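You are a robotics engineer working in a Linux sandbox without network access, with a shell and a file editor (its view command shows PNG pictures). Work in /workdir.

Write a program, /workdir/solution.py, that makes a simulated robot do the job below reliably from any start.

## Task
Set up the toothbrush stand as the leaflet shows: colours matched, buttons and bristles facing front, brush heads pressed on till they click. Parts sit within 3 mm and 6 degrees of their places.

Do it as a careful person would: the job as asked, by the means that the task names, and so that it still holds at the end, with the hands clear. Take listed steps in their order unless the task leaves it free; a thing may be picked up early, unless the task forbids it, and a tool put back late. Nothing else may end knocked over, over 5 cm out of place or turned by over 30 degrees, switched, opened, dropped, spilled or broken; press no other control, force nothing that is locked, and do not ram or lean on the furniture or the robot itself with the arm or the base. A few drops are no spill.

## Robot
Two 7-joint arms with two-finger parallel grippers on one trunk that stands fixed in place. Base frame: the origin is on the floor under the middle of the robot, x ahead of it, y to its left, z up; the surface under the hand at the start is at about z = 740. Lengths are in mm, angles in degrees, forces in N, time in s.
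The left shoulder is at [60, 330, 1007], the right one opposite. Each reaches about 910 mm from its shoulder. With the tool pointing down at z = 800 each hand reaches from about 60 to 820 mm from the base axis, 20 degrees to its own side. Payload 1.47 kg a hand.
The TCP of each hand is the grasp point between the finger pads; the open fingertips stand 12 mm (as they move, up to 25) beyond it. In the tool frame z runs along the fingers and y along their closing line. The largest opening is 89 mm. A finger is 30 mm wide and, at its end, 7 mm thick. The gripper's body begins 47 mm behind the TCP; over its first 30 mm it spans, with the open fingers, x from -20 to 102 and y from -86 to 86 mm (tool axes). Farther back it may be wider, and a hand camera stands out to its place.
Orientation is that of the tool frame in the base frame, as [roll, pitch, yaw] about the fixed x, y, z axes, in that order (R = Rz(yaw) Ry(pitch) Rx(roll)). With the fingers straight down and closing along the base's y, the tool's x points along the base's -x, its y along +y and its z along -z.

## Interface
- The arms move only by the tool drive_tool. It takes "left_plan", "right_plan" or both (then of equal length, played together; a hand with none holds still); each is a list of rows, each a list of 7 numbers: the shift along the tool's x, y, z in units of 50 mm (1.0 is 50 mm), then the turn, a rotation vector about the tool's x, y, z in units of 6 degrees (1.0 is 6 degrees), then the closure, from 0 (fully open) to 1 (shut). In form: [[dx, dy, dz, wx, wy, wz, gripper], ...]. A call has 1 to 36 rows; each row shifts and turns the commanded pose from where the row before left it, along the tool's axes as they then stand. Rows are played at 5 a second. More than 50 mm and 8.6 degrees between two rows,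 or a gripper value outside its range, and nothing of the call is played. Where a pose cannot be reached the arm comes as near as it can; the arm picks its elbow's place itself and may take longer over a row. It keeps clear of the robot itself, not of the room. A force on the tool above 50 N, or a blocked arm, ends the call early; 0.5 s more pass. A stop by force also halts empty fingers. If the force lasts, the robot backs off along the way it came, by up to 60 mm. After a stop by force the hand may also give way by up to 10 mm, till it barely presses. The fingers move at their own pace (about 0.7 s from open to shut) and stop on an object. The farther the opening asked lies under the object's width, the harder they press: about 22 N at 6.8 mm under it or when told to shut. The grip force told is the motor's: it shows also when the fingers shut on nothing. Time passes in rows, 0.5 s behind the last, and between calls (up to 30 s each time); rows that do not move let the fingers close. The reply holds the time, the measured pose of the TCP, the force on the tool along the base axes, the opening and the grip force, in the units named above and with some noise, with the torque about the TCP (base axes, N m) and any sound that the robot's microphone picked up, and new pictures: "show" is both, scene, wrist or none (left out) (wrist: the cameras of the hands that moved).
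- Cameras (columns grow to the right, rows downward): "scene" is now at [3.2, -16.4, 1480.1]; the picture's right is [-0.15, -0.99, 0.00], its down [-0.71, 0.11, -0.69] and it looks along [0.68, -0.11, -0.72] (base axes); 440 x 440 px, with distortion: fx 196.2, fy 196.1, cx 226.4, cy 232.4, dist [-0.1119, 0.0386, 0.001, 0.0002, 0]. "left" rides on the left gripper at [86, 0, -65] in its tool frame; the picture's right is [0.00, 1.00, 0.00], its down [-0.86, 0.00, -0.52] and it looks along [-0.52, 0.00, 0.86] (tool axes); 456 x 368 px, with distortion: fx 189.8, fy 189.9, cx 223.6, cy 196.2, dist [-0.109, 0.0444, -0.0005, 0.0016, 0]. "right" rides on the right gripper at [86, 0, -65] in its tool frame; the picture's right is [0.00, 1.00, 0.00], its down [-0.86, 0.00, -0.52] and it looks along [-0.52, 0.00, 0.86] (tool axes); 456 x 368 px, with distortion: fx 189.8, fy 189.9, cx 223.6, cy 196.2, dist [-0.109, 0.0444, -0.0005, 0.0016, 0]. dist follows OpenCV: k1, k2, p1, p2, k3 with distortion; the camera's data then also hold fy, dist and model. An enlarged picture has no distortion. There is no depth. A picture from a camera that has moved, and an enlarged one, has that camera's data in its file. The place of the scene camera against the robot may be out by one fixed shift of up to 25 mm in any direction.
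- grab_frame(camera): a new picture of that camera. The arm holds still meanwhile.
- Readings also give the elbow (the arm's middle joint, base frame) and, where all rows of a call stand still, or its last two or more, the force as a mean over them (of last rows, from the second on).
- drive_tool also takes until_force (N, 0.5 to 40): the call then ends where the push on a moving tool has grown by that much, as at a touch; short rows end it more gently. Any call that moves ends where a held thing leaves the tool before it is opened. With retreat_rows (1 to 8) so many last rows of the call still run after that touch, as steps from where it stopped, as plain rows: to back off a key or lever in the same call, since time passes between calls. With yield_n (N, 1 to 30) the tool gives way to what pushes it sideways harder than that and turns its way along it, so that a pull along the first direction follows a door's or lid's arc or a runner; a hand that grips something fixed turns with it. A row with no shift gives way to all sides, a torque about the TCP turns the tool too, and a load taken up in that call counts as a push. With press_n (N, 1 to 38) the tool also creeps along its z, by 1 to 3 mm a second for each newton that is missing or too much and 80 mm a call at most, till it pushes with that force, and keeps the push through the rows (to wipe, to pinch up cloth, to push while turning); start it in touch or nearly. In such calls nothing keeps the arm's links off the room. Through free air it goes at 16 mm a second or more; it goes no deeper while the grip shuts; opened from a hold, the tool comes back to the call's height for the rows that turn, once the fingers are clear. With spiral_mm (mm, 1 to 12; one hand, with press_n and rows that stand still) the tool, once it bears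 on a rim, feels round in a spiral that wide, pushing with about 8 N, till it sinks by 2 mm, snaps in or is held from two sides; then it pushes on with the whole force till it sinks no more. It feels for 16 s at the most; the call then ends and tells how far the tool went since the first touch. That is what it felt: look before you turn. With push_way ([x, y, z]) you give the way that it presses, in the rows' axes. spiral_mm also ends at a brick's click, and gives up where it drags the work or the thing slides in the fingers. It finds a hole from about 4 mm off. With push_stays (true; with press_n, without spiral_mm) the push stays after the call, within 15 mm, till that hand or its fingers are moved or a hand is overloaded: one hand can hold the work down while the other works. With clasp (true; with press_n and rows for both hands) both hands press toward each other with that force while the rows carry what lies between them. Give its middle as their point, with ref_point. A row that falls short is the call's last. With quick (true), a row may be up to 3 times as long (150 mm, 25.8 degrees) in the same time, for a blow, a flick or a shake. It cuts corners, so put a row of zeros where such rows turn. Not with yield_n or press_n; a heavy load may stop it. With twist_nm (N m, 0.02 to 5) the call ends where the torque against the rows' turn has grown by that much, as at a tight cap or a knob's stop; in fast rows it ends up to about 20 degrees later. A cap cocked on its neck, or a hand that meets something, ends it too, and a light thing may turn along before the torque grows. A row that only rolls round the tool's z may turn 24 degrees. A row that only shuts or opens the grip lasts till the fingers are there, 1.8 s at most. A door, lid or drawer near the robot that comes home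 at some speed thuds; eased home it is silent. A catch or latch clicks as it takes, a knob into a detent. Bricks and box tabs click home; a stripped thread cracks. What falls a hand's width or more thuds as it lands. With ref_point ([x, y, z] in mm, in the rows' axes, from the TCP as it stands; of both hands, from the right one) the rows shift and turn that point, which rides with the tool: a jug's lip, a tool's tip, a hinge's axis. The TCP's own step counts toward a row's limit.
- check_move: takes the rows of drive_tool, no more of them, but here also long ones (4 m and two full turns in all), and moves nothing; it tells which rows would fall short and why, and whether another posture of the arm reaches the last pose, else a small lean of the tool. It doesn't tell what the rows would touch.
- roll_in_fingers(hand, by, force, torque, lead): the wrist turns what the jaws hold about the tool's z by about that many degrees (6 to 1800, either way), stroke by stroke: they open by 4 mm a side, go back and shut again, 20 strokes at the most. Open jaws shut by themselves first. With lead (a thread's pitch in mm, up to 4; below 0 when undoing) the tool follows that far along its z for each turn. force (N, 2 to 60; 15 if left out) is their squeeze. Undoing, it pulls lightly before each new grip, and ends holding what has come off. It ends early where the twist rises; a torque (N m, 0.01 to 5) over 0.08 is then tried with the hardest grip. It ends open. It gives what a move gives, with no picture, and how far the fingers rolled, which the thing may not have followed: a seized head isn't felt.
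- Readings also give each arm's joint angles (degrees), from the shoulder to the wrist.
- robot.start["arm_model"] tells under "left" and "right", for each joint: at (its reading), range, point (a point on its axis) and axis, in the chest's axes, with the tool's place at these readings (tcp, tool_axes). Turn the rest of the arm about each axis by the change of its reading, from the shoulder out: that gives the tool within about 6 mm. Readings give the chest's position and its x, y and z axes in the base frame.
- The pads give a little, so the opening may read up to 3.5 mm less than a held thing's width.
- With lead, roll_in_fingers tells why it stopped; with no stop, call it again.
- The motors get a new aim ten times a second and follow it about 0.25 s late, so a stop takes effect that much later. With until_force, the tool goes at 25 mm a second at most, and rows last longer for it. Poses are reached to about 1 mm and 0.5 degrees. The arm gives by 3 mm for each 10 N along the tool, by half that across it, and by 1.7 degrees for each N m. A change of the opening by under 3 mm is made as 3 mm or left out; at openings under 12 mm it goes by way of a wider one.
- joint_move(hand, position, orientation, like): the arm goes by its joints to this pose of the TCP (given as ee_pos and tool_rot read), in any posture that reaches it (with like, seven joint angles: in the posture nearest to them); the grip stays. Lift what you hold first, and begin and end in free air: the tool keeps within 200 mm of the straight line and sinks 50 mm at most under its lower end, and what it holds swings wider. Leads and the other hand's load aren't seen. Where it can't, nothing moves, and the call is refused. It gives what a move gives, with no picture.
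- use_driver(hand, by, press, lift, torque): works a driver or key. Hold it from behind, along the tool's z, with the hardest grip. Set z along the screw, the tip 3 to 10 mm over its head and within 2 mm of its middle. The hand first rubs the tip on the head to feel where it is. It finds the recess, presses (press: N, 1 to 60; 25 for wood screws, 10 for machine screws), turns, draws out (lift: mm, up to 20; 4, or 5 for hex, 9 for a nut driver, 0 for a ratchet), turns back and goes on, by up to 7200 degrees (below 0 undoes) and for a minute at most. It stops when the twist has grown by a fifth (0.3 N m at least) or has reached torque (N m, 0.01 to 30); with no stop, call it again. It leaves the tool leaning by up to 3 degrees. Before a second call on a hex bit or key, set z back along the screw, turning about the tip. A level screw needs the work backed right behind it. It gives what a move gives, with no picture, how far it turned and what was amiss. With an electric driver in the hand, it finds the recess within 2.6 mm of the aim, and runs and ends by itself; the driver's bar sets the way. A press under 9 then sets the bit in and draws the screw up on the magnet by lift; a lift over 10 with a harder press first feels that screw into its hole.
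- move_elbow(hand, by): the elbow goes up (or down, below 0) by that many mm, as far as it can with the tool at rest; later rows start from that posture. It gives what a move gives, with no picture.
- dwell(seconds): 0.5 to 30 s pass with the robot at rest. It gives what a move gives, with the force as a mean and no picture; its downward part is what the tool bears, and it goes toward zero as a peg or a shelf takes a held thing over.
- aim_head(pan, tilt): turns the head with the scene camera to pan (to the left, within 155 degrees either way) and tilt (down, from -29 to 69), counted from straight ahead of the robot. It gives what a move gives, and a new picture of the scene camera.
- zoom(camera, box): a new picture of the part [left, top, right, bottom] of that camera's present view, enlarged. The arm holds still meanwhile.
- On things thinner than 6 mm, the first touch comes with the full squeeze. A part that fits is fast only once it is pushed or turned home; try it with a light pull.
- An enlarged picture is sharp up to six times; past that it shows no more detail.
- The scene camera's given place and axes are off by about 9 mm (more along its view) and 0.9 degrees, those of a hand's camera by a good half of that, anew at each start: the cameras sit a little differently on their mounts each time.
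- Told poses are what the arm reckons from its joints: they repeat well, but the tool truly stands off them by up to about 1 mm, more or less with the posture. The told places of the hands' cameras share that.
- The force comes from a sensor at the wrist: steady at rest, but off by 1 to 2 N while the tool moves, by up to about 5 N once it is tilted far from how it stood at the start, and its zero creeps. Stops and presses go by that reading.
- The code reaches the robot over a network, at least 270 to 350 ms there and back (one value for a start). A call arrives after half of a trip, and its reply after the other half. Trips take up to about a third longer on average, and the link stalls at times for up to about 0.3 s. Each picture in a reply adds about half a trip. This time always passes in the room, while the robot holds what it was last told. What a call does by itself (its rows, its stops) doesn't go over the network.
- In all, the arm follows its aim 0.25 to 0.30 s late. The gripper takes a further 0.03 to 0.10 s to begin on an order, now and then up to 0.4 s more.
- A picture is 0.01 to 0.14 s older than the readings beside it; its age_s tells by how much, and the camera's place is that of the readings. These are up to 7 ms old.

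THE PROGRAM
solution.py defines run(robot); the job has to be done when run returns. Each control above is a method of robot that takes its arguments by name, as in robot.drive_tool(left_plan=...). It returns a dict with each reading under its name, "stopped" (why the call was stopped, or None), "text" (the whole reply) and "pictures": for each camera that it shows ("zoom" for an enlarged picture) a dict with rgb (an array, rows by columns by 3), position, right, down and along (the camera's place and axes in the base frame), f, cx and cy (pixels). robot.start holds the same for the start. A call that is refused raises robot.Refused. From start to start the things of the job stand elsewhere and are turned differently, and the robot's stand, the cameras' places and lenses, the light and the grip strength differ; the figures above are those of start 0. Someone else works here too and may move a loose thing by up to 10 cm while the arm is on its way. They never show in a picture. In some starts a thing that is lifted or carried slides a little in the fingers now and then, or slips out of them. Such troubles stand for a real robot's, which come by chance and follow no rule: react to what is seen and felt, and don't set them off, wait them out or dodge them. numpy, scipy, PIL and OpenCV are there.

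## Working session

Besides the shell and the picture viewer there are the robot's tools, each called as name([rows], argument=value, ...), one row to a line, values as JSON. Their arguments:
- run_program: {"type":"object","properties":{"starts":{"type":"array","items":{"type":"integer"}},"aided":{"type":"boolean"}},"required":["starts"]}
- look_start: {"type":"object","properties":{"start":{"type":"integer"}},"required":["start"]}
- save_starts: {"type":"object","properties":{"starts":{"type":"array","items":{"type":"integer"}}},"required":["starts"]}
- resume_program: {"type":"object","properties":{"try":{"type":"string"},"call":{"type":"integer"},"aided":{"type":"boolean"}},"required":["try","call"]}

Start 0 reads:
t: 0.0
left_ee_pos: [414.5, 206.1, 1051.9]
left_tool_rot: [-180.0, 0.0, 180.0]
left_force: [0.0, 0.0, 0.0]
left_torque: [0.0, 0.0, 0.0]
left_gripper_width: 88.7
left_grip_force: 0.0
left_joint angles: [38.0, -21.0, -15.6, 123.0, -5.7, 77.3, -155.4]
left_elbow: [23.2, 377.1, 1299.0]
right_ee_pos: [439.8, -144.6, 999.4]
right_tool_rot: [-179.9, 0.0, 179.9]
right_force: [0.0, 0.0, 0.0]
right_torque: [0.0, 0.0, 0.0]
right_gripper_width: 88.7
right_grip_force: 0.0
right_joint angles: [83.4, -17.2, -51.9, 122.0, -14.4, 69.4, -141.9]
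right_elbow: [95.0, -390.1, 1297.0]
chest position: [0.0, 0.0, 1007.0]
chest axes: [[1.0, 0.0004, 0.0], [-0.0004, 1.0, 0.0], [0.0, 0.0, 1.0]]
head pan, tilt: [-8.9, 46.2]
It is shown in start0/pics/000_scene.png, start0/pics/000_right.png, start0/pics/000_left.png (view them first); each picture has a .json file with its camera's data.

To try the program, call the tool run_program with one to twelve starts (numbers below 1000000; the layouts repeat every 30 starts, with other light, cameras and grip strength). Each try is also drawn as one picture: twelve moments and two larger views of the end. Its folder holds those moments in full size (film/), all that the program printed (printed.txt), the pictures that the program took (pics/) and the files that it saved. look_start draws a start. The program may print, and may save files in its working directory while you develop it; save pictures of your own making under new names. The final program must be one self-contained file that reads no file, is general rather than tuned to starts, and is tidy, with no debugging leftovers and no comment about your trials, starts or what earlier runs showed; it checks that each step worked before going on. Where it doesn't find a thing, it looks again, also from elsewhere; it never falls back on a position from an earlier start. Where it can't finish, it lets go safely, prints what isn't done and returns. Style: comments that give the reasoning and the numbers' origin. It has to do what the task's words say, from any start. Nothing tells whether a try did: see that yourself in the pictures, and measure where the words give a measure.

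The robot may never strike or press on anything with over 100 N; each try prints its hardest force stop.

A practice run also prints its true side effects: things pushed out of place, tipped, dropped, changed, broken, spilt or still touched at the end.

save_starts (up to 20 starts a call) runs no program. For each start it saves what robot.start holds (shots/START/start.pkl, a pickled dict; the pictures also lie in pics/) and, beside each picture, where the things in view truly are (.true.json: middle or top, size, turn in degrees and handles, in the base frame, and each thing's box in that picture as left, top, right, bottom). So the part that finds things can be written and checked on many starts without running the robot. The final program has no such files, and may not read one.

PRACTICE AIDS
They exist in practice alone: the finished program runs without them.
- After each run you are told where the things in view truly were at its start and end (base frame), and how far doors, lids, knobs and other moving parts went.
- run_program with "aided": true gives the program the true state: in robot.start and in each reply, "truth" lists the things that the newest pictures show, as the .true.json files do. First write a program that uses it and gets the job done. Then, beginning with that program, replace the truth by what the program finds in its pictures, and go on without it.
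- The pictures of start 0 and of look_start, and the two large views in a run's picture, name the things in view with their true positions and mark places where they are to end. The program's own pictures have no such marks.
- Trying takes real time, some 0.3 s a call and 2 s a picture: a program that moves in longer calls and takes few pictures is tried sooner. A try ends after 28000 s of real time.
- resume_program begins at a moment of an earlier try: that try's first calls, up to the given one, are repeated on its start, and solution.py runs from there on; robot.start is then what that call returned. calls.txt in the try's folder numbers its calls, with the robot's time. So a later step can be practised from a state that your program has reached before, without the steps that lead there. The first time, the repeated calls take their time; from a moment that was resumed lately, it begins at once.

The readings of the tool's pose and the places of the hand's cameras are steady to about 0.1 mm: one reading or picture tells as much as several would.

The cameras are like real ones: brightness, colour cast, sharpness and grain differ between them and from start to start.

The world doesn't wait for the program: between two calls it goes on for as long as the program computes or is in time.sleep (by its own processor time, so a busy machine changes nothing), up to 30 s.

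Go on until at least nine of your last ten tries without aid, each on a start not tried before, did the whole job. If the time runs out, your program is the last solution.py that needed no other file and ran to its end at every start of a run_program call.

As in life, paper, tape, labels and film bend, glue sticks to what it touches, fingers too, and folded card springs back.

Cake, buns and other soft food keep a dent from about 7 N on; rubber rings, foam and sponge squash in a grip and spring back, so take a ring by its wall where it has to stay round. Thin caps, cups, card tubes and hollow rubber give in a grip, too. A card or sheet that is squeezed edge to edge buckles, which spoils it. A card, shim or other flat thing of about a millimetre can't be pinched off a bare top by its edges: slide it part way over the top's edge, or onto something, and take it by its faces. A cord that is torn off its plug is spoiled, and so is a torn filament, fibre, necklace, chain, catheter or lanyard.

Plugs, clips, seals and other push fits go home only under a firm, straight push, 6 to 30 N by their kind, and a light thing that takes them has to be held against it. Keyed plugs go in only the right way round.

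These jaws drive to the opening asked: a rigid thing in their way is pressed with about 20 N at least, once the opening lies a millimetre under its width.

```bash
cd /workdir; ls -laR . | head -50; cat start0/pics/*.json
```

```text
.:
total 16
drwxr-xr-x  4 agent agent 4096 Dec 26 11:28 .
drwxr-xr-x 22 root  root  4096 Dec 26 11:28 ..
drwxr-xr-x  2 agent agent 4096 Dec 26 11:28 pics
drwxr-xr-x  3 agent agent 4096 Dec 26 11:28 start0

./pics:
total 8
drwxr-xr-x 2 agent agent 4096 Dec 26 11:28 .
drwxr-xr-x 4 agent agent 4096 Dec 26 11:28 ..

./start0:
total 12
drwxr-xr-x 3 agent agent 4096 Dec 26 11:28 .
drwxr-xr-x 4 agent agent 4096 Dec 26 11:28 ..
drwxr-xr-x 2 agent agent 4096 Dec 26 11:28 pics

./start0/pics:
total 812
drwxr-xr-x 2 agent agent   4096 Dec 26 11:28 .
drwxr-xr-x 3 agent agent   4096 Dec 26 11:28 ..
-rw-r--r-- 1 agent agent    268 Jan  1  1970 000_left.json
-rw-r--r-- 1 agent agent 248071 Jan  1  1970 000_left.png
-rw-r--r-- 1 agent agent    273 Jan  1  1970 000_right.json
-rw-r--r-- 1 agent agent 253761 Jan  1  1970 000_right.png
-rw-r--r-- 1 agent agent    270 Jan  1  1970 000_scene.json
-rw-r--r-- 1 agent agent 306638 Jan  1  1970 000_scene.png
{"position": [327.8, 207.2, 1117.1], "right": [-0.0, 1.0, -0.0002], "down": [0.8554, 0.0001, 0.518], "along": [0.518, -0.0002, -0.8554], "f": 189.8, "cx": 223.6, "cy": 196.2, "fy": 189.9, "dist": [-0.109, 0.0444, -0.0005, 0.0016, 0], "model": "radial", "age_s": 0.034}{"position": [352.5, -145.1, 1063.6], "right": [0.0019, 1.0, -0.0013], "down": [0.8552, -0.0009, 0.5182], "along": [0.5182, -0.0021, -0.8552], "f": 189.8, "cx": 223.6, "cy": 196.2, "fy": 189.9, "dist": [-0.109, 0.0444, -0.0005, 0.0016, 0], "model": "radial", "age_s": 0.02}{"position": [3.2, -16.4, 1480.1], "right": [-0.1538, -0.9881, 0.0], "down":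 [-0.7133, 0.111, -0.692], "along": [0.6837, -0.1064, -0.7219], "f": 196.2, "cx": 226.4, "cy": 232.4, "fy": 196.1, "dist": [-0.1119, 0.0386, 0.001, 0.0002, 0], "model": "radial", "age_s": 0.031}
```

View /workdir/start0/pics/000_scene.png

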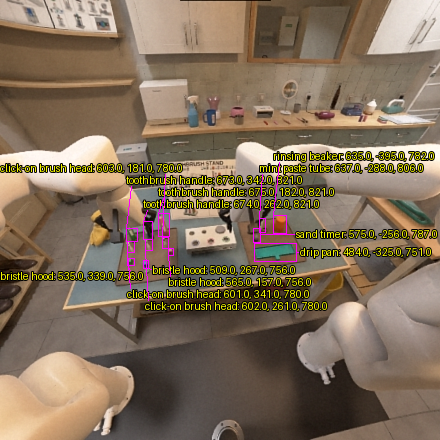

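View /workdir/start0/pics/000_right.png

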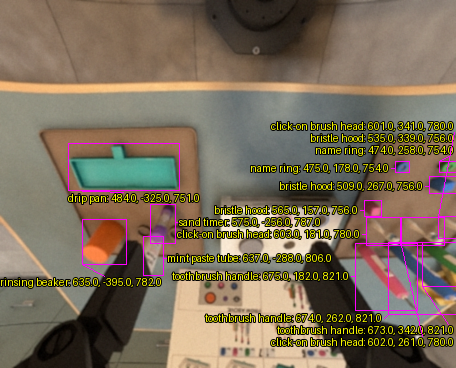

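View /workdir/start0/pics/000_left.png

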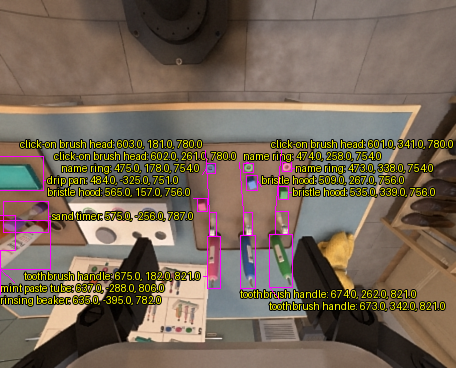

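save_starts(starts=[0,1,2,3,4,5,6,7,8,9,10,11,12,13,14])

```text
shots/0: start.pkl, pics/000_scene.true.json, pics/000_right.true.json, pics/000_left.true.json
shots/1: start.pkl, pics/000_scene.true.json, pics/000_right.true.json, pics/000_left.true.json
shots/2: start.pkl, pics/000_scene.true.json, pics/000_right.true.json, pics/000_left.true.json
shots/3: start.pkl, pics/000_scene.true.json, pics/000_right.true.json, pics/000_left.true.json
shots/4: start.pkl, pics/000_scene.true.json, pics/000_right.true.json, pics/000_left.true.json
shots/5: start.pkl, pics/000_scene.true.json, pics/000_right.true.json, pics/000_left.true.json
shots/6: start.pkl, pics/000_scene.true.json, pics/000_right.true.json, pics/000_left.true.json
shots/7: start.pkl, pics/000_scene.true.json, pics/000_right.true.json, pics/000_left.true.json
shots/8: start.pkl, pics/000_scene.true.json, pics/000_right.true.json, pics/000_left.true.json
shots/9: start.pkl, pics/000_scene.true.json, pics/000_right.true.json, pics/000_left.true.json
shots/10: start.pkl, pics/000_scene.true.json, pics/000_right.true.json, pics/000_left.true.json
shots/11: start.pkl, pics/000_scene.true.json, pics/000_right.true.json, pics/000_left.true.json
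shots/12: start.pkl, pics/000_scene.true.json, pics/000_right.true.json, pics/000_left.true.json
shots/13: start.pkl, pics/000_scene.true.json, pics/000_right.true.json, pics/000_left.true.json
shots/14: start.pkl, pics/000_scene.true.json, pics/000_right.true.json, pics/000_left.true.json
```

look_start(start=1)

```text
t: 0.0
left_ee_pos: [475.1, 244.3, 1011.6]
left_tool_rot: [180.0, 0.1, -179.9]
left_force: [0.0, 0.0, 0.0]
left_torque: [0.0, 0.0, 0.0]
left_gripper_width: 88.8
left_grip_force: 0.0
left_joint angles: [88.8, -29.6, -64.5, 119.2, -27.3, 76.2, -145.4]
left_elbow: [105.0, 456.0, 1272.9]
right_ee_pos: [374.9, -113.9, 1078.6]
right_tool_rot: [180.0, 0.0, 180.0]
right_force: [0.0, 0.0, 0.0]
right_torque: [0.0, 0.0, 0.0]
right_gripper_width: 88.8
right_grip_force: 0.1
right_joint angles: [47.8, -19.2, -11.1, 117.6, -3.6, 81.3, -142.1]
right_elbow: [35.9, -372.0, 1300.9]
chest position: [0.1, 0.1, 1007.0]
chest axes: [[1.0, 0.0004, 0.0], [-0.0004, 1.0, 0.0], [0.0, 0.0, 1.0]]
head pan, tilt: [-5.2, 56.6]
pictures: runs/002_start1/pics/000_scene.png, runs/002_start1/pics/000_right.png, runs/002_start1/pics/000_left.png
```

```bash
cd /workdir; ls -R shots/0; cat shots/0/pics/*.true.json; python3 -c "
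import pickle
d=pickle.load(open('shots/0/start.pkl','rb'))
for k,v in d.items():
    if k!='pictures': print(k,v)
    else:
        for c,p in v.items(): print(c,{a:(b if a!='rgb' else b.shape) for a,b in p.items()})
"; nproc; free -g; python3 -V; pip list 2>/dev/null
```

```text
shots/0:
pics
start.pkl

shots/0/pics:
000_left.json
000_left.png
000_left.true.json
000_right.json
000_right.png
000_right.true.json
000_scene.json
000_scene.png
000_scene.true.json
{"time_s": 0.0, "things": [{"name": "toothbrush handle", "centre": [674.0, 262.0, 821.0], "size": [27.0, 27.0, 154.0], "yaw": -114.0, "tilt": 0, "foot_top_z": [744.0, 898.0], "box": [240, 235, 255, 288]}, {"name": "name ring", "centre": [475.0, 178.0, 754.0], "size": [17.0, 17.0, 5.0], "yaw": -89.0, "tilt": 0, "foot_top_z": [751.0, 756.0], "box": [206, 163, 215, 173]}, {"name": "bristle hood", "centre": [509.0, 267.0, 756.0], "size": [16.0, 19.0, 25.0], "yaw": 112.0, "tilt": 0, "foot_top_z": [744.0, 769.0], "box": [246, 175, 257, 190]}, {"name": "toothbrush handle", "centre": [675.0, 182.0, 821.0], "size": [27.0, 27.0, 154.0], "yaw": -74.0, "tilt": 0, "foot_top_z": [744.0, 898.0], "box": [207, 236, 220, 288]}, {"name": "name ring", "centre": [473.0, 338.0, 754.0], "size": [17.0, 17.0, 5.0], "yaw": -89.0, "tilt": 0, "foot_top_z": [751.0, 756.0], "box": [282, 162, 291, 171]}, {"name": "bristle hood", "centre": [565.0, 157.0, 756.0], "size": [16.0, 19.0, 25.0], "yaw": 101.0, "tilt": 0, "foot_top_z": [744.0, 769.0], "box": [197, 198, 207, 211]}, {"name": "toothbrush handle", "centre": [673.0, 342.0, 821.0], "size": [27.0, 27.0, 154.0], "yaw": -59.0, "tilt": 0, "foot_top_z": [744.0, 898.0], "box": [269, 234, 292, 287]}, {"name": "name ring", "centre": [474.0, 258.0, 754.0], "size": [17.0, 17.0, 5.0], "yaw": -89.0, "tilt":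 0, "foot_top_z": [751.0, 756.0], "box": [243, 163, 253, 172]}, {"name": "bristle hood", "centre": [535.0, 339.0, 756.0], "size": [16.0, 19.0, 25.0], "yaw": -89.0, "tilt": 0, "foot_top_z": [744.0, 769.0], "box": [278, 186, 288, 199]}, {"name": "drip pan", "centre": [484.0, -325.0, 751.0], "size": [190.0, 84.0, 14.0], "yaw": -90.0, "tilt": 0, "foot_top_z": [744.0, 758.0], "box": [-20, 156, 43, 190]}, {"name": "mint paste tube", "centre": [637.0, -288.0, 806.0], "size": [41.0, 28.0, 125.0], "yaw": -144.0, "tilt": 0, "foot_top_z": [744.0, 869.0], "box": [-21, 220, 50, 269]}, {"name": "sand timer", "centre": [575.0, -256.0, 787.0], "size": [24.0, 24.0, 86.0], "yaw": -84.0, "tilt": 0, "foot_top_z": [744.0, 830.0], "box": [3, 201, 48, 232]}, {"name": "rinsing beaker", "centre": [635.0, -395.0, 782.0], "size": [56.0, 56.0, 75.0], "yaw": -90.0, "tilt": 0, "foot_top_z": [744.0, 819.0], "box": [-20, 215, 15, 250]}, {"name": "click-on brush head", "centre": [601.0, 341.0, 780.0], "size": [14.0, 18.0, 72.0], "yaw": -89.0, "tilt": 0, "foot_top_z": [744.0, 816.0], "box": [275, 211, 288, 234]}, {"name": "click-on brush head", "centre": [602.0, 261.0, 780.0], "size": [14.0, 18.0, 72.0], "yaw": -89.0, "tilt": 0, "foot_top_z": [744.0, 816.0], "box": [243, 212, 252, 235]}, {"name": "click-on brush head", "centre": [603.0, 181.0, 780.0], "size": [14.0, 18.0, 72.0], "yaw": -89.0, "tilt": 0, "foot_top_z": [744.0, 816.0], "box": [209, 212, 216, 236]}]}{"time_s": 0.0, "things": [{"name": "toothbrush handle", "centre": [674.0, 262.0, 821.0], "size": [27.0, 27.0, 154.0], "yaw": -114.0, "tilt": 0, "foot_top_z": [744.0, 898.0], "box": [388, 242, 475, 314]}, {"name": "name ring", "centre": [475.0, 178.0, 754.0], "size": [17.0, 17.0, 5.0], "yaw": -89.0, "tilt": 0, "foot_top_z": [751.0, 756.0], "box":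 [395, 161, 409, 172]}, {"name": "bristle hood", "centre": [509.0, 267.0, 756.0], "size": [16.0, 19.0, 25.0], "yaw": 112.0, "tilt": 0, "foot_top_z": [744.0, 769.0], "box": [429, 176, 456, 193]}, {"name": "toothbrush handle", "centre": [675.0, 182.0, 821.0], "size": [27.0, 27.0, 154.0], "yaw": -74.0, "tilt": 0, "foot_top_z": [744.0, 898.0], "box": [355, 243, 417, 310]}, {"name": "name ring", "centre": [473.0, 338.0, 754.0], "size": [17.0, 17.0, 5.0], "yaw": -89.0, "tilt": 0, "foot_top_z": [751.0, 756.0]}, {"name": "bristle hood", "centre": [565.0, 157.0, 756.0], "size": [16.0, 19.0, 25.0], "yaw": 101.0, "tilt": 0, "foot_top_z": [744.0, 769.0], "box": [364, 200, 381, 216]}, {"name": "toothbrush handle", "centre": [673.0, 342.0, 821.0], "size": [27.0, 27.0, 154.0], "yaw": -59.0, "tilt": 0, "foot_top_z": [744.0, 898.0], "box": [422, 242, 474, 286]}, {"name": "name ring", "centre": [474.0, 258.0, 754.0], "size": [17.0, 17.0, 5.0], "yaw": -89.0, "tilt": 0, "foot_top_z": [751.0, 756.0], "box": [439, 161, 457, 172]}, {"name": "bristle hood", "centre": [535.0, 339.0, 756.0], "size": [16.0, 19.0, 25.0], "yaw": -89.0, "tilt": 0, "foot_top_z": [744.0, 769.0], "box": [457, 189, 470, 202]}, {"name": "drip pan", "centre": [484.0, -325.0, 751.0], "size": [190.0, 84.0, 14.0], "yaw": -90.0, "tilt": 0, "foot_top_z": [744.0, 758.0], "box": [68, 143, 179, 190]}, {"name": "mint paste tube", "centre": [637.0, -288.0, 806.0], "size": [41.0, 28.0, 125.0], "yaw": -144.0, "tilt": 0, "foot_top_z": [744.0, 869.0], "box": [143, 236, 163, 275]}, {"name": "sand timer", "centre": [575.0, -256.0, 787.0], "size": [24.0, 24.0, 86.0], "yaw": -84.0, "tilt": 0, "foot_top_z": [744.0, 830.0], "box": [150, 204, 175, 243]}, {"name": "rinsing beaker", "centre": [635.0, -395.0, 782.0], "size": [56.0, 56.0, 75.0], "yaw":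 -90.0, "tilt": 0, "foot_top_z": [744.0, 819.0], "box": [82, 219, 126, 264]}, {"name": "click-on brush head", "centre": [601.0, 341.0, 780.0], "size": [14.0, 18.0, 72.0], "yaw": -89.0, "tilt": 0, "foot_top_z": [744.0, 816.0], "box": [438, 216, 470, 238]}, {"name": "click-on brush head", "centre": [602.0, 261.0, 780.0], "size": [14.0, 18.0, 72.0], "yaw": -89.0, "tilt": 0, "foot_top_z": [744.0, 816.0], "box": [401, 217, 444, 245]}, {"name": "click-on brush head", "centre": [603.0, 181.0, 780.0], "size": [14.0, 18.0, 72.0], "yaw": -89.0, "tilt": 0, "foot_top_z": [744.0, 816.0], "box": [366, 217, 400, 245]}]}{"time_s": 0.0, "things": [{"name": "toothbrush handle", "centre": [674.0, 262.0, 821.0], "size": [27.0, 27.0, 154.0], "yaw": -114.0, "tilt": 0, "foot_top_z": [744.0, 898.0], "box": [143, 221, 152, 239]}, {"name": "name ring", "centre": [475.0, 178.0, 754.0], "size": [17.0, 17.0, 5.0], "yaw": -89.0, "tilt": 0, "foot_top_z": [751.0, 756.0]}, {"name": "bristle hood", "centre": [509.0, 267.0, 756.0], "size": [16.0, 19.0, 25.0], "yaw": 112.0, "tilt": 0, "foot_top_z": [744.0, 769.0], "box": [143, 260, 148, 268]}, {"name": "toothbrush handle", "centre": [675.0, 182.0, 821.0], "size": [27.0, 27.0, 154.0], "yaw": -74.0, "tilt": 0, "foot_top_z": [744.0, 898.0], "box": [158, 213, 169, 236]}, {"name": "name ring", "centre": [473.0, 338.0, 754.0], "size": [17.0, 17.0, 5.0], "yaw": -89.0, "tilt": 0, "foot_top_z": [751.0, 756.0]}, {"name": "bristle hood", "centre": [565.0, 157.0, 756.0], "size": [16.0, 19.0, 25.0], "yaw": 101.0, "tilt": 0, "foot_top_z": [744.0, 769.0], "box": [168, 248, 173, 255]}, {"name": "toothbrush handle", "centre": [673.0, 342.0, 821.0], "size": [27.0, 27.0, 154.0], "yaw": -59.0, "tilt": 0, "foot_top_z": [744.0, 898.0], "box": [126, 228, 137, 241]}, {"name": "name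 ring", "centre": [474.0, 258.0, 754.0], "size": [17.0, 17.0, 5.0], "yaw": -89.0, "tilt": 0, "foot_top_z": [751.0, 756.0]}, {"name": "bristle hood", "centre": [535.0, 339.0, 756.0], "size": [16.0, 19.0, 25.0], "yaw": -89.0, "tilt": 0, "foot_top_z": [744.0, 769.0], "box": [127, 258, 134, 265]}, {"name": "drip pan", "centre": [484.0, -325.0, 751.0], "size": [190.0, 84.0, 14.0], "yaw": -90.0, "tilt": 0, "foot_top_z": [744.0, 758.0], "box": [254, 243, 296, 261]}, {"name": "mint paste tube", "centre": [637.0, -288.0, 806.0], "size": [41.0, 28.0, 125.0], "yaw": -144.0, "tilt": 0, "foot_top_z": [744.0, 869.0], "box": [259, 218, 265, 232]}, {"name": "sand timer", "centre": [575.0, -256.0, 787.0], "size": [24.0, 24.0, 86.0], "yaw": -84.0, "tilt": 0, "foot_top_z": [744.0, 830.0], "box": [253, 228, 260, 242]}, {"name": "rinsing beaker", "centre": [635.0, -395.0, 782.0], "size": [56.0, 56.0, 75.0], "yaw": -90.0, "tilt": 0, "foot_top_z": [744.0, 819.0], "box": [273, 215, 286, 233]}, {"name": "click-on brush head", "centre": [601.0, 341.0, 780.0], "size": [14.0, 18.0, 72.0], "yaw": -89.0, "tilt": 0, "foot_top_z": [744.0, 816.0], "box": [127, 241, 134, 252]}, {"name": "click-on brush head", "centre": [602.0, 261.0, 780.0], "size": [14.0, 18.0, 72.0], "yaw": -89.0, "tilt": 0, "foot_top_z": [744.0, 816.0], "box": [145, 239, 152, 250]}, {"name": "click-on brush head", "centre": [603.0, 181.0, 780.0], "size": [14.0, 18.0, 72.0], "yaw": -89.0, "tilt": 0, "foot_top_z": [744.0, 816.0], "box": [162, 237, 168, 248]}]}stopped None
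text t: 0.0
left_ee_pos: [414.5, 206.1, 1051.9]
left_tool_rot: [-180.0, 0.0, 180.0]
left_force: [0.0, 0.0, 0.0]
left_torque: [0.0, 0.0, 0.0]
left_gripper_width: 88.7
left_grip_force: 0.0
left_joint angles: [38.0, -21.0, -15.6, 123.0, -5.7, 77.3, -155.4]
left_elbow: [23.2, 377.1, 1299.0]
right_ee_pos: [439.8, -144.6, 999.4]
right_tool_rot: [-179.9, 0.0, 179.9]
right_force: [0.0, 0.0, 0.0]
right_torque: [0.0, 0.0, 0.0]
right_gripper_width: 88.7
right_grip_force: 0.0
right_joint angles: [83.4, -17.2, -51.9, 122.0, -14.4, 69.4, -141.9]
right_elbow: [95.0, -390.1, 1297.0]
chest position: [0.0, 0.0, 1007.0]
chest axes: [[1.0, 0.0004, 0.0], [-0.0004, 1.0, 0.0], [0.0, 0.0, 1.0]]
head pan, tilt: [-8.9, 46.2]
t 0.0
left_ee_pos [414.5, 206.1, 1051.9]
left_tool_rot [-180.0, 0.0, 180.0]
left_force [0.0, 0.0, 0.0]
left_torque [0.0, 0.0, 0.0]
left_gripper_width 88.7
left_grip_force 0.0
left_joint angles [38.0, -21.0, -15.6, 123.0, -5.7, 77.3, -155.4]
left_elbow [23.2, 377.1, 1299.0]
right_ee_pos [439.8, -144.6, 999.4]
right_tool_rot [-179.9, 0.0, 179.9]
right_force [0.0, 0.0, 0.0]
right_torque [0.0, 0.0, 0.0]
right_gripper_width 88.7
right_grip_force 0.0
right_joint angles [83.4, -17.2, -51.9, 122.0, -14.4, 69.4, -141.9]
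right_elbow [95.0, -390.1, 1297.0]
chest position [0.0, 0.0, 1007.0]
chest axes [[1.0, 0.0004, 0.0], [-0.0004, 1.0, 0.0], [0.0, 0.0, 1.0]]
head pan, tilt [-8.9, 46.2]
scene {'position': array([   3.2,  -16.4, 1480.1]), 'right': array([-0.1538, -0.9881,  0.    ]), 'down': array([-0.7133,  0.111 , -0.692 ]), 'along': array([ 0.6837, -0.1064, -0.7219]), 'f': 196.2, 'cx': 226.4, 'cy': 232.4, 'fy': 196.1, 'dist': array([-0.1119,  0.0386,  0.001 ,  0.0002,  0.    ]), 'model': 'radial', 'age_s': 0.031, 'rgb': (440, 440, 3)}
right {'position': array([ 352.5, -145.1, 1063.6]), 'right': array([ 0.0019,  1.    , -0.0013]), 'down': array([ 0.8552, -0.0009,  0.5182]), 'along': array([ 0.5182, -0.0021, -0.8552]), 'f': 189.8, 'cx': 223.6, 'cy': 196.2, 'fy': 189.9, 'dist': array([-0.109 ,  0.0444, -0.0005,  0.0016,  0.    ]), 'model': 'radial', 'age_s': 0.02, 'rgb': (368, 456, 3)}
left {'position': array([ 327.8,  207.2, 1117.1]), 'right': array([-0.e+00,  1.e+00, -2.e-04]), 'down': array([8.554e-01, 1.000e-04, 5.180e-01]), 'along': array([ 5.180e-01, -2.000e-04, -8.554e-01]), 'f': 189.8, 'cx': 223.6, 'cy': 196.2, 'fy': 189.9, 'dist': array([-0.109 ,  0.0444, -0.0005,  0.0016,  0.    ]), 'model': 'radial', 'age_s': 0.034, 'rgb': (368, 456, 3)}
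arm_model {'left': {'at': [37.96, -20.99, -15.59, 123.03, -5.67, 77.3, -155.37], 'range': [[-175.0, 175.0], [-116.0, 118.0], [-175.0, 175.0], [-3.0, 181.0], [-175.0, 175.0], [-95.0, 178.0], [-175.0, 175.0]], 'point': [[60.0, 330.0, 0.0], [60.0, 330.0, 0.0], [-22.8, 394.6, 273.5], [23.1, 376.7, 291.7], [345.5, 237.4, 291.7], [345.5, 237.4, 291.7], [414.6, 205.8, 194.7]], 'axis': [[0.0, 0.0, -1.0], [0.6151, 0.7885, 0.0], [0.2825, -0.2204, -0.9336], [0.3946, 0.9138, -0.0963], [-0.887, 0.4062, 0.2196], [0.4164, 0.9092, 0.0001], [-0.0002, 0.0, 1.0]], 'slides': [False, False, False, False, False, False, False], 'tcp': [414.7, 205.8, 44.9], 'tool_axes': [[-1.0, -0.0004, -0.0002], [-0.0004, 1.0, 0.0], [0.0002, 0.0, -1.0]]}, 'right': {'at': [83.44, -17.17, -51.85, 122.02, -14.44, 69.42, -141.88], 'range': [[-175.0, 175.0], [-116.0, 118.0], [-175.0, 175.0], [-3.0, 181.0], [-175.0, 175.0], [-95.0, 178.0], [-175.0, 175.0]], 'point': [[60.0, -330.0, 0.0], [60.0, -330.0, 0.0], [50.1, -415.9, 279.9], [94.7, -389.9, 289.5], [379.9, -191.3, 239.2], [379.9, -191.3, 239.2], [439.8, -144.6, 142.2]], 'axis': [[0.0, 0.0, 1.0], [-0.9935, 0.1142, 0.0], [-0.0337, -0.2933, 0.9554], [-0.5278, 0.817, 0.2322], [0.7374, 0.5765, -0.352], [-0.6163, 0.7875, -0.0013], [0.0003, -0.0014, -1.0]], 'slides': [False, False, False, False, False, False, False], 'tcp': [439.8, -144.8, -7.6], 'tool_axes': [[-1.0, 0.0013, -0.0003], [0.0013, 1.0, -0.0014], [0.0003, -0.0014, -1.0]]}}
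2
               total        used        free      shared  buff/cache   available
Mem:               3           0           3           0           0           3
Swap:              0           0           0
Python 3.13.15
```

View /workdir/runs/002_start1/pics/000_scene.png

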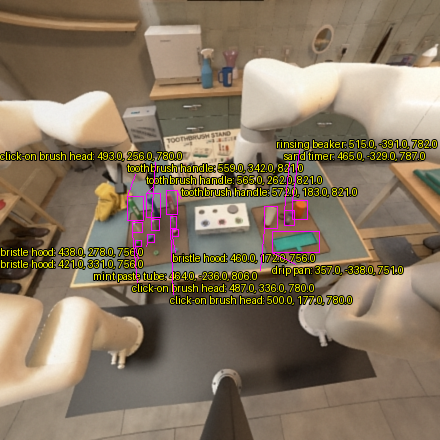

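```bash
cd /workdir; cat > montage.py <<'EOF'
import sys, cv2, numpy as np
def montage(files, out, cols=3, w=None, labels=True):
    ims=[cv2.imread(f) if isinstance(f,str) else f for f in files]
    if w: ims=[cv2.resize(i,(w,int(i.shape[0]*w/i.shape[1])),interpolation=cv2.INTER_CUBIC if w>i.shape[1] else cv2.INTER_AREA) for i in ims]
    H=max(i.shape[0] for i in ims); W=max(i.shape[1] for i in ims)
    rows=(len(ims)+cols-1)//cols
    M=np.zeros((rows*H,cols*W,3),np.uint8)
    for k,i in enumerate(ims):
        i=i.copy()
        if labels and isinstance(files[k],str): cv2.putText(i,'/'.join(files[k].split('/')[-3::2])[-30:],(3,14),0,0.45,(0,255,255),1)
        M[(k//cols)*H:(k//cols)*H+i.shape[0],(k%cols)*W:(k%cols)*W+i.shape[1]]=i
    cv2.imwrite(out,M)
if __name__=='__main__':
    montage(sys.argv[4:],sys.argv[1],int(sys.argv[2]),int(sys.argv[3]) or None)
EOF
python3 montage.py /tmp/m.png 4 440 $(for i in 0 1 2 3 4 5 6 7 8 9 10 11; do echo shots/$i/pics/000_scene.png; done)
python3 - <<'EOF'
import json,glob
for s in range(15):
    T={}
    for f in glob.glob(f'shots/{s}/pics/*.true.json'):
        for t in json.load(open(f))['things']:
            T[(t['name'],tuple(t['centre']))]=t
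    print('---',s)
    print('; '.join(f"{k[0][-8:]} {[int(x) for x in k[1]]} {T[k]['yaw']:.0f}" + (f" t{T[k]['tilt']}" if T[k]['tilt'] else '') for k in sorted(T)))
EOF
```

```text
--- 0
tle hood [509, 267, 756] 112; tle hood [535, 339, 756] -89; tle hood [565, 157, 756] 101; ush head [601, 341, 780] -89; ush head [602, 261, 780] -89; ush head [603, 181, 780] -89; drip pan [484, -325, 751] -90; ste tube [637, -288, 806] -144; ame ring [473, 338, 754] -89; ame ring [474, 258, 754] -89; ame ring [475, 178, 754] -89; g beaker [635, -395, 782] -90; nd timer [575, -256, 787] -84; h handle [673, 342, 821] -59; h handle [674, 262, 821] -114; h handle [675, 182, 821] -74
--- 1
tle hood [421, 331, 756] -85; tle hood [438, 278, 756] -146; tle hood [460, 172, 756] 51; ush head [487, 336, 780] -85; ush head [493, 256, 780] -85; ush head [500, 177, 780] -85; drip pan [357, -338, 751] -83; ste tube [464, -236, 806] 63; ame ring [359, 326, 754] -85; ame ring [366, 246, 754] -85; ame ring [372, 166, 754] -85; g beaker [515, -391, 782] -83; nd timer [465, -329, 787] -169; h handle [559, 342, 821] -55; h handle [565, 262, 821] -110; h handle [572, 183, 821] -70
--- 2
tle hood [439, 340, 756] -91; tle hood [465, 167, 756] -13; tle hood [471, 224, 756] 76; ush head [503, 179, 780] -91; ush head [504, 259, 780] -91; ush head [505, 339, 780] -91; drip pan [373, -317, 751] -93; ste tube [477, -242, 806] -131; ame ring [375, 181, 754] -91; ame ring [376, 261, 754] -91; ame ring [377, 341, 754] -91; g beaker [520, -395, 782] -93; nd timer [449, -355, 787] 63; h handle [575, 178, 821] -76; h handle [576, 258, 821] -116; h handle [577, 338, 821] -61
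--- 3
tle hood [377, 325, 756] -90; tle hood [377, 485, 756] -90; tle hood [400, 433, 756] 51; ush head [443, 325, 780] -90; ush head [443, 405, 780] -90; ush head [443, 485, 780] -90; drip pan [334, -175, 751] -90; ste tube [485, -95, 806] -90; ame ring [315, 325, 754] -90; ame ring [315, 405, 754] -90; ame ring [315, 485, 754] -90; g beaker [485, -245, 782] -90; nd timer [409, -195, 787] -112; h handle [515, 325, 821] -75; h handle [515, 405, 821] -115; h handle [515, 485, 821] -60
--- 4
tle hood [377, 335, 756] -90; tle hood [396, 144, 756] -55; tle hood [476, 282, 756] -2; ush head [443, 175, 780] -90; ush head [443, 255, 780] -90; ush head [443, 335, 780] -90; drip pan [334, -325, 751] -90; ste tube [485, -245, 806] -90; ame ring [315, 175, 754] -90; ame ring [315, 255, 754] -90; ame ring [315, 335, 754] -90; g beaker [485, -395, 782] -90; nd timer [425, -297, 787] 152; h handle [515, 175, 821] -75; h handle [515, 255, 821] -115; h handle [515, 335, 821] -60
--- 5
tle hood [477, 275, 756] -90; tle hood [477, 435, 756] -90; tle hood [478, 395, 756] 113; ush head [543, 275, 780] -90; ush head [543, 355, 780] -90; ush head [543, 435, 780] -90; drip pan [424, -234, 751] -83; ste tube [564, -137, 806] -83; ame ring [415, 275, 754] -90; ame ring [415, 355, 754] -90; ame ring [415, 435, 754] -90; g beaker [558, -270, 782] 96; nd timer [503, -211, 787] 98; h handle [615, 275, 821] -75; h handle [615, 355, 821] -115; h handle [615, 435, 821] -60
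--- 6
tle hood [477, 435, 756] -90; tle hood [491, 274, 756] -131; tle hood [540, 399, 756] 104; ush head [543, 275, 780] -90; ush head [543, 355, 780] -90; ush head [543, 435, 780] -90; drip pan [430, -214, 751] -96; ste tube [589, -152, 806] -96; ame ring [415, 275, 754] -90; ame ring [415, 355, 754] -90; ame ring [415, 435, 754] -90; g beaker [523, -283, 782] 17; nd timer [524, -166, 787] 97; h handle [615, 275, 821] -75; h handle [615, 355, 821] -115; h handle [615, 435, 821] -60
--- 7
tle hood [427, 485, 756] -90; tle hood [502, 363, 756] -78; tle hood [524, 293, 756] 57; ush head [493, 325, 780] -90; ush head [493, 405, 780] -90; ush head [493, 485, 780] -90; drip pan [382, -178, 751] -89; ste tube [532, -96, 806] -89; ame ring [365, 325, 754] -90; ame ring [365, 405, 754] -90; ame ring [365, 485, 754] -90; g beaker [534, -246, 782] -89; nd timer [533, -171, 787] -89; h handle [565, 325, 821] -75; h handle [565, 405, 821] -115; h handle [565, 485, 821] -60
--- 8
tle hood [427, 225, 756] -90; tle hood [427, 385, 756] -90; tle hood [500, 265, 756] -14; ush head [493, 225, 780] -90; ush head [493, 305, 780] -90; ush head [493, 385, 780] -90; drip pan [360, -272, 751] -93; ste tube [537, -227, 806] 152; ame ring [365, 225, 754] -90; ame ring [365, 305, 754] -90; ame ring [365, 385, 754] -90; g beaker [449, -319, 782] -13; nd timer [469, -236, 787] 109; h handle [565, 225, 821] -75; h handle [565, 305, 821] -115; h handle [565, 385, 821] -60
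--- 9
tle hood [427, 385, 756] -90; tle hood [437, 270, 756] 66; tle hood [447, 204, 756] -171; ush head [493, 225, 780] -90; ush head [493, 305, 780] -90; ush head [493, 385, 780] -90; drip pan [384, -275, 751] -90; ste tube [504, -201, 806] -16; ame ring [365, 225, 754] -90; ame ring [365, 305, 754] -90; ame ring [365, 385, 754] -90; g beaker [478, -275, 782] 80; nd timer [535, -270, 787] -90; h handle [565, 225, 821] -75; h handle [565, 305, 821] -115; h handle [565, 385, 821] -60
--- 10
tle hood [477, 125, 756] -90; tle hood [477, 285, 756] -90; tle hood [541, 165, 756] -68; ush head [543, 125, 780] -90; ush head [543, 205, 780] -90; ush head [543, 285, 780] -90; drip pan [400, -373, 751] -87; ste tube [509, -284, 806] -134; ame ring [415, 125, 754] -90; ame ring [415, 205, 754] -90; ame ring [415, 285, 754] -90; g beaker [555, -435, 782] -87; nd timer [481, -366, 787] 30; h handle [615, 125, 821] -75; h handle [615, 205, 821] -115; h handle [615, 285, 821] -60
--- 11
tle hood [359, 371, 756] 42; tle hood [377, 435, 756] -90; tle hood [400, 268, 756] 59; ush head [443, 275, 780] -90; ush head [443, 355, 780] -90; ush head [443, 435, 780] -90; drip pan [310, -218, 751] -94; ste tube [412, -147, 806] -117; ame ring [315, 275, 754] -90; ame ring [315, 355, 754] -90; ame ring [315, 435, 754] -90; g beaker [401, -289, 782] -64; nd timer [461, -224, 787] -94; h handle [515, 275, 821] -75; h handle [515, 355, 821] -115; h handle [515, 435, 821] -60
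--- 12
tle hood [394, 338, 756] 125; tle hood [427, 385, 756] -90; tle hood [452, 218, 756] -154; ush head [493, 225, 780] -90; ush head [493, 305, 780] -90; ush head [493, 385, 780] -90; drip pan [377, -264, 751] -94; ste tube [541, -237, 806] 77; ame ring [365, 225, 754] -90; ame ring [365, 305, 754] -90; ame ring [365, 385, 754] -90; g beaker [523, -344, 782] -94; nd timer [463, -285, 787] 12; h handle [565, 225, 821] -75; h handle [565, 305, 821] -115; h handle [565, 385, 821] -60
--- 13
tle hood [477, 175, 756] -90; tle hood [477, 335, 756] -90; tle hood [505, 252, 756] -11; ush head [543, 175, 780] -90; ush head [543, 255, 780] -90; ush head [543, 335, 780] -90; drip pan [434, -325, 751] -90; ste tube [596, -292, 806] 104; ame ring [415, 175, 754] -90; ame ring [415, 255, 754] -90; ame ring [415, 335, 754] -90; g beaker [520, -274, 782] -88; nd timer [553, -393, 787] -54; h handle [615, 175, 821] -75; h handle [615, 255, 821] -115; h handle [615, 335, 821] -60
--- 14
tle hood [427, 275, 756] -90; tle hood [427, 435, 756] -90; tle hood [430, 328, 756] 136; ush head [493, 275, 780] -90; ush head [493, 355, 780] -90; ush head [493, 435, 780] -90; drip pan [364, -212, 751] -96; ste tube [523, -149, 806] -96; ame ring [365, 275, 754] -90; ame ring [365, 355, 754] -90; ame ring [365, 435, 754] -90; g beaker [480, -287, 782] 134; nd timer [475, -161, 787] 176; h handle [565, 275, 821] -75; h handle [565, 355, 821] -115; h handle [565, 435, 821] -60
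```

View /tmp/m.png

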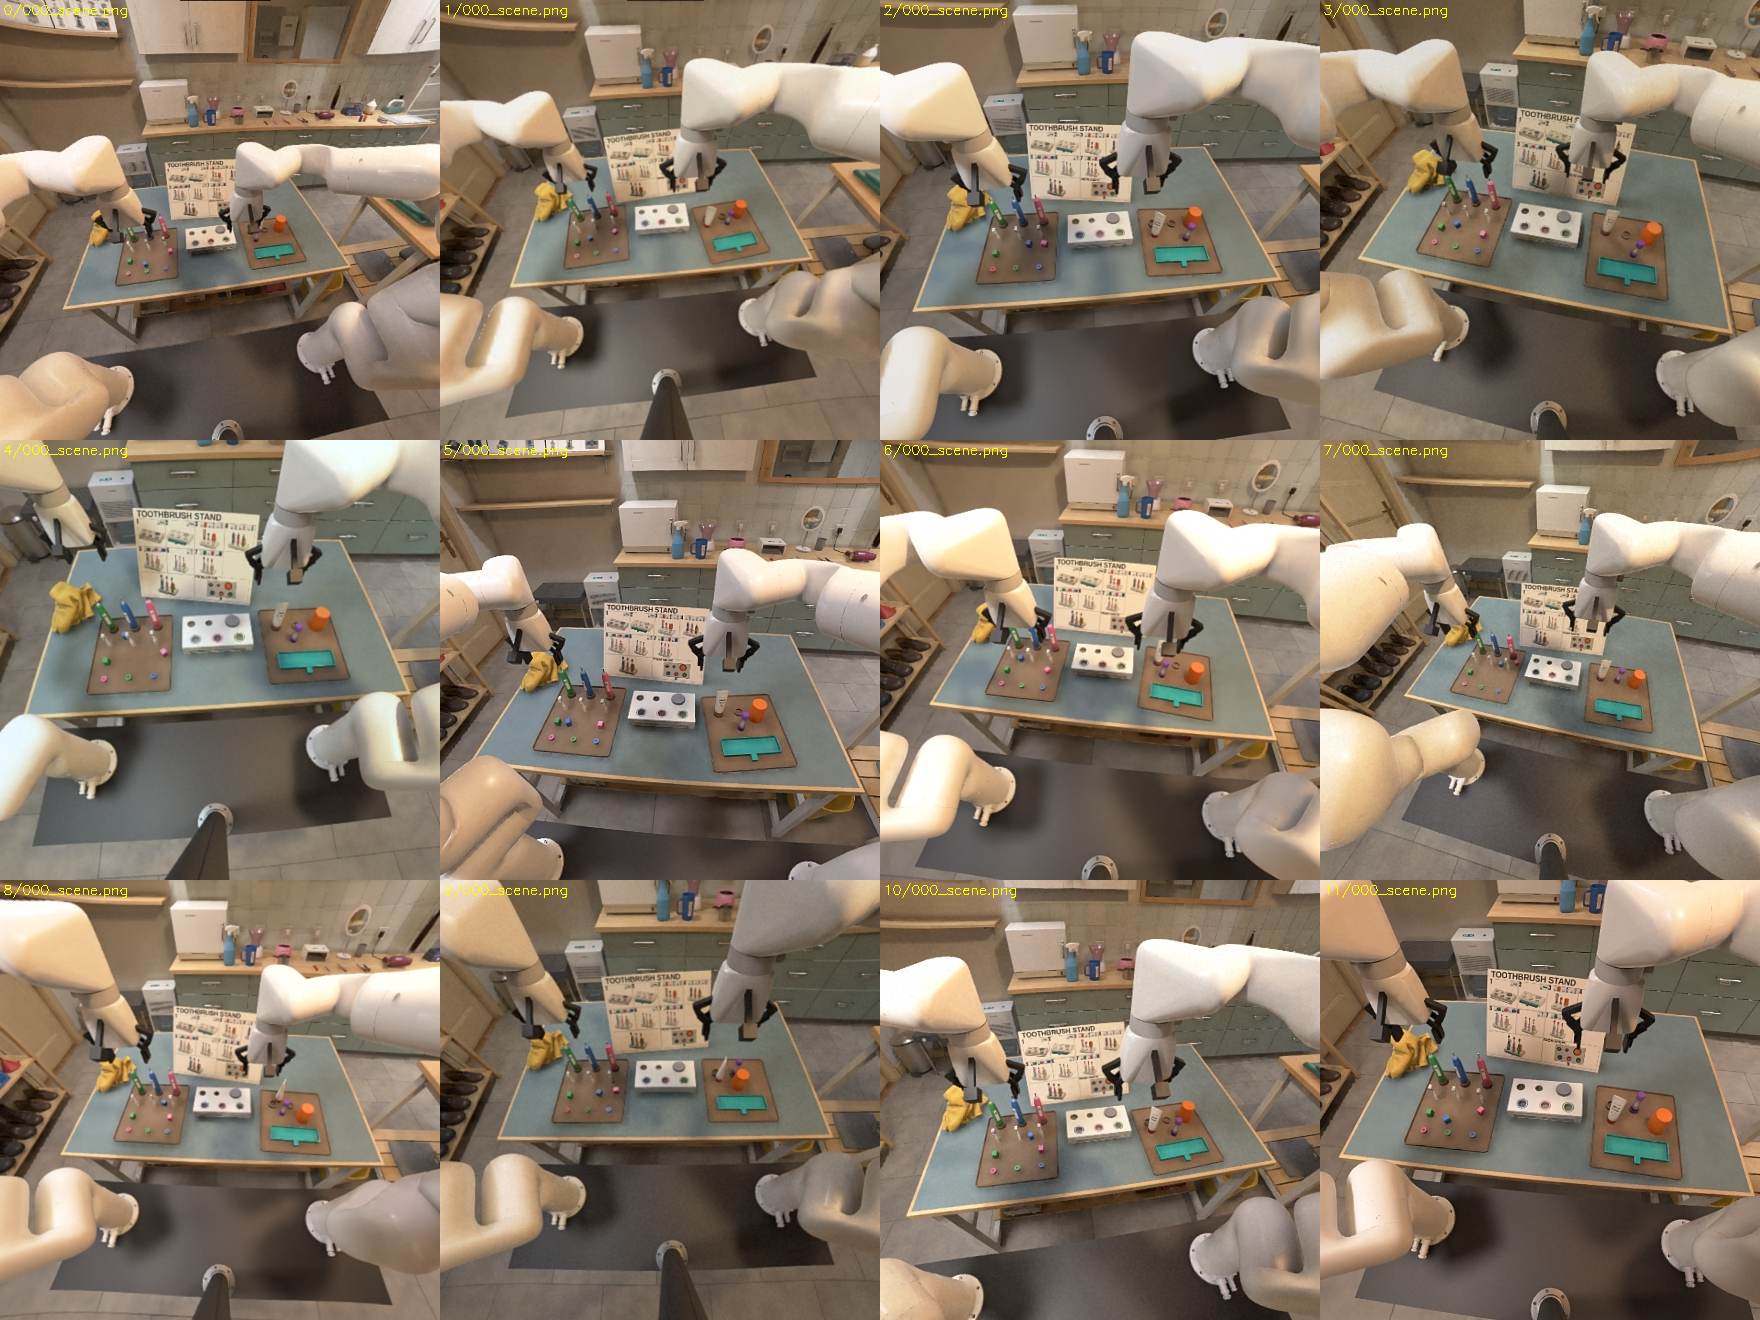

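```bash
cd /workdir; cat > solution.py <<'EOF'
import numpy as np, cv2
from scipy.spatial.transform import Rotation as Rot

def pose(r,h):
    return np.array(r[h+'_ee_pos']), Rot.from_euler('xyz',r[h+'_tool_rot'],degrees=True).as_matrix()
def rows(p0,R0,p1,R1,g,step=45,ang=8):
    rv=Rot.from_matrix(R0.T@R1).as_rotvec()
    n=int(max(1,np.ceil(np.linalg.norm(p1-p0)/step),np.ceil(np.degrees(np.linalg.norm(rv))/ang)))
    out=[];R=R0
    for i in range(n):
        out.append(list(R.T@(p1-p0)/n/50)+list(np.degrees(rv)/n/6)+[g])
        R=R@Rot.from_rotvec(rv/n).as_matrix()
    return out
DOWN=np.diag([-1.,1,-1])
def run(robot):
    r=robot.start
    def go(h,p,R,g=0):
        nonlocal r
        p0,R0=pose(r,h)
        r=robot.drive_tool(**{h+'_plan':rows(p0,R0,np.array(p,float),R,g)})
        print(r['text'])
    go('left',[350,450,1050],DOWN)
    go('right',[350,-450,1050],DOWN)
    r=robot.aim_head(pan=0,tilt=50)
    print(r['text'])
    p=r['pictures']['scene']
    def box(P,s):
        d=np.array(P)-p['position']; u=p['cx']+p['f']*d@p['right']/(d@p['along']); v=p['cy']+p['f']*d@p['down']/(d@p['along'])
        return [u-s,v-s,u+s,v+s]
    z=robot.zoom(camera='scene',box=box([680,0,880],65)); print(z['text']); print({k:(v if k!='rgb' else v.shape) for k,v in z['pictures']['zoom'].items()})
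    z=robot.zoom(camera='scene',box=box([450,0,780],40))
    z=robot.zoom(camera='scene',box=box([420,255,780],55))
    z=robot.zoom(camera='scene',box=box([420,-320,780],55))
    # hand camera towards the leaflet
    go('right',[480,-20,1000],Rot.from_euler('y',-35,degrees=True).as_matrix()@DOWN,1)
    robot.grab_frame(camera='right')
    for b in ([100,20,356,226],[110,20,230,120],[220,20,340,120],[110,100,230,200],[220,100,340,200]):
        z=robot.zoom(camera='right',box=b)
    print(z['text'])
EOF
```

```text
(no output)
```

run_program(starts=[4], aided=true)

```text
start 4: the program ran to its end; ended at 16 s after 14 calls; force stops 0; side effects: none; picture: runs/003_start4/film.png
truly, at the start (base frame, mm): toothbrush handle middle [515.0, 255.0, 821.0], turned -115.0 degrees; name ring middle [315.0, 175.0, 754.0], turned -90.0 degrees; bristle hood middle [476.0, 282.0, 756.0], turned -2.0 degrees; toothbrush handle middle [515.0, 175.0, 821.0], turned -75.0 degrees; name ring middle [315.0, 335.0, 754.0], turned -90.0 degrees; bristle hood middle [396.0, 144.0, 756.0], turned -55.0 degrees; toothbrush handle middle [515.0, 335.0, 821.0], turned -60.0 degrees; name ring middle [315.0, 255.0, 754.0], turned -90.0 degrees; bristle hood middle [377.0, 335.0, 756.0], turned -90.0 degrees; drip pan middle [334.0, -325.0, 751.0], turned -90.0 degrees; mint paste tube middle [485.0, -245.0, 806.0], turned -90.0 degrees; sand timer middle [425.0, -297.0, 787.0], turned 152.0 degrees; rinsing beaker middle [485.0, -395.0, 782.0], turned -90.0 degrees; click-on brush head middle [443.0, 335.0, 780.0], turned -90.0 degrees; click-on brush head middle [443.0, 255.0, 780.0], turned -90.0 degrees; click-on brush head middle [443.0, 175.0, 780.0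], turned -90.0 degrees
truly, at the end (base frame, mm): toothbrush handle middle [515.0, 255.0, 821.0], turned -115.0 degrees; name ring middle [315.0, 175.0, 754.0], turned -90.0 degrees; bristle hood middle [476.0, 282.0, 756.0], turned -2.0 degrees; toothbrush handle middle [515.0, 175.0, 821.0], turned -75.0 degrees; name ring middle [315.0, 335.0, 754.0], turned -90.0 degrees; bristle hood middle [396.0, 144.0, 756.0], turned -55.0 degrees; toothbrush handle middle [515.0, 335.0, 821.0], turned -60.0 degrees; name ring middle [315.0, 255.0, 754.0], turned -90.0 degrees; bristle hood middle [377.0, 335.0, 756.0], turned -90.0 degrees; drip pan middle [334.0, -325.0, 751.0], turned -90.0 degrees; mint paste tube middle [485.0, -245.0, 806.0], turned -90.0 degrees; sand timer middle [425.0, -297.0, 787.0], turned 152.0 degrees; rinsing beaker middle [485.0, -395.0, 782.0], turned -90.0 degrees; click-on brush head middle [443.0, 335.0, 780.0], turned -90.0 degrees; click-on brush head middle [443.0, 255.0, 780.0], turned -90.0 degrees; click-on brush head middle [443.0, 175.0, 780.0], turned -90.0 degrees
t_gripper_width: 88.7
left_grip_force: 0.1
left_joint angles: [63.3, -67.8, -46.6, 127.9, -44.2, 105.7, -153.3]
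left_elbow: [-21.8, 577.0, 1150.9]
right_ee_pos: [349.2, -450.0, 1049.7]
right_tool_rot: [179.9, 0.1, -179.9]
right_force: [0.5, 0.2, -0.3]
right_torque: [-0.04, 0.08, -0.01]
right_gripper_width: 88.7
right_grip_force: 0.1
right_joint angles: [54.8, -60.9, -45.8, 129.3, -39.4, 99.3, -159.5]
right_elbow: [-46.9, -546.1, 1180.9]
right joints allow a turn about the tool's z of: [360.0, -60.0]
chest position: [0.2, -0.0, 1007.1]
chest axes: [[1.0, -0.0001, -0.0001], [0.0001, 1.0, 0.0], [0.0001, 0.0, 1.0]]
head pan, tilt: [-4.6, 63.1]
t: 6.5
left_ee_pos: [351.3, 449.2, 1050.0]
left_tool_rot: [-179.9, -0.1, 179.9]
left_force: [0.0, 0.0, -0.2]
left_torque: [0.0, -0.01, -0.01]
left_gripper_width: 88.7
left_grip_force: 0.0
left_joint angles: [63.3, -67.8, -46.6, 127.9, -44.2, 105.7, -153.3]
left_elbow: [-21.8, 577.0, 1150.9]
right_ee_pos: [349.5, -449.6, 1050.1]
right_tool_rot: [-180.0, 0.0, -179.9]
right_force: [0.0, 0.1, -0.2]
right_torque: [-0.01, 0.01, 0.0]
right_gripper_width: 88.7
right_grip_force: 0.1
right_joint angles: [54.9, -60.7, -45.8, 129.2, -39.3, 99.4, -159.4]
right_elbow: [-46.0, -546.0, 1182.1]
chest position: [0.1, -0.0, 1007.1]
chest axes: [[1.0, 0.0, 0.0], [0.0, 1.0, 0.0], [0.0, 0.0, 1.0]]
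head pan, tilt: [0.1, 50.0]
3.29 times; it has an f, cx and cy of its own
{'position': array([-7.0000e-01,  1.0000e-01,  1.4731e+03]), 'right': array([ 0.0013, -1.    ,  0.    ]), 'down': array([-0.7664, -0.001 , -0.6423]), 'along': array([ 0.6423,  0.0009, -0.7664]), 'f': 797.7, 'cx': 219.0, 'cy': 350.5, 'age_s': 0.119, 'rgb': (440, 440, 3)}
t: 12.6
left_ee_pos: [351.1, 449.3, 1049.8]
left_tool_rot: [-179.9, -0.1, 179.9]
left_force: [0.2, 0.2, -0.1]
left_torque: [-0.02, 0.03, 0.0]
left_gripper_width: 88.7
left_grip_force: 0.1
left_joint angles: [63.3, -67.9, -46.6, 128.0, -44.2, 105.7, -153.3]
left_elbow: [-21.8, 577.0, 1150.9]
right_ee_pos: [481.9, -21.5, 1000.2]
right_tool_rot: [180.0, 34.7, 179.7]
right_force: [-0.1, -0.1, -0.3]
right_torque: [0.02, -0.03, 0.01]
right_gripper_width: 0.0
right_grip_force: 22.0
right_joint angles: [77.2, -7.3, -33.4, 127.6, -44.5, 40.5, -106.4]
right_elbow: [89.9, -330.1, 1302.9]
right joints allow a turn about the tool's z of: [280.0, -70.0]
chest position: [0.1, -0.0, 1007.1]
chest axes: [[1.0, 0.0, 0.0], [0.0, 1.0, 0.0], [0.0, 0.0, 1.0]]
head pan, tilt: [0.1, 50.0]
3.53 times; it has an f, cx and cy of its own
```

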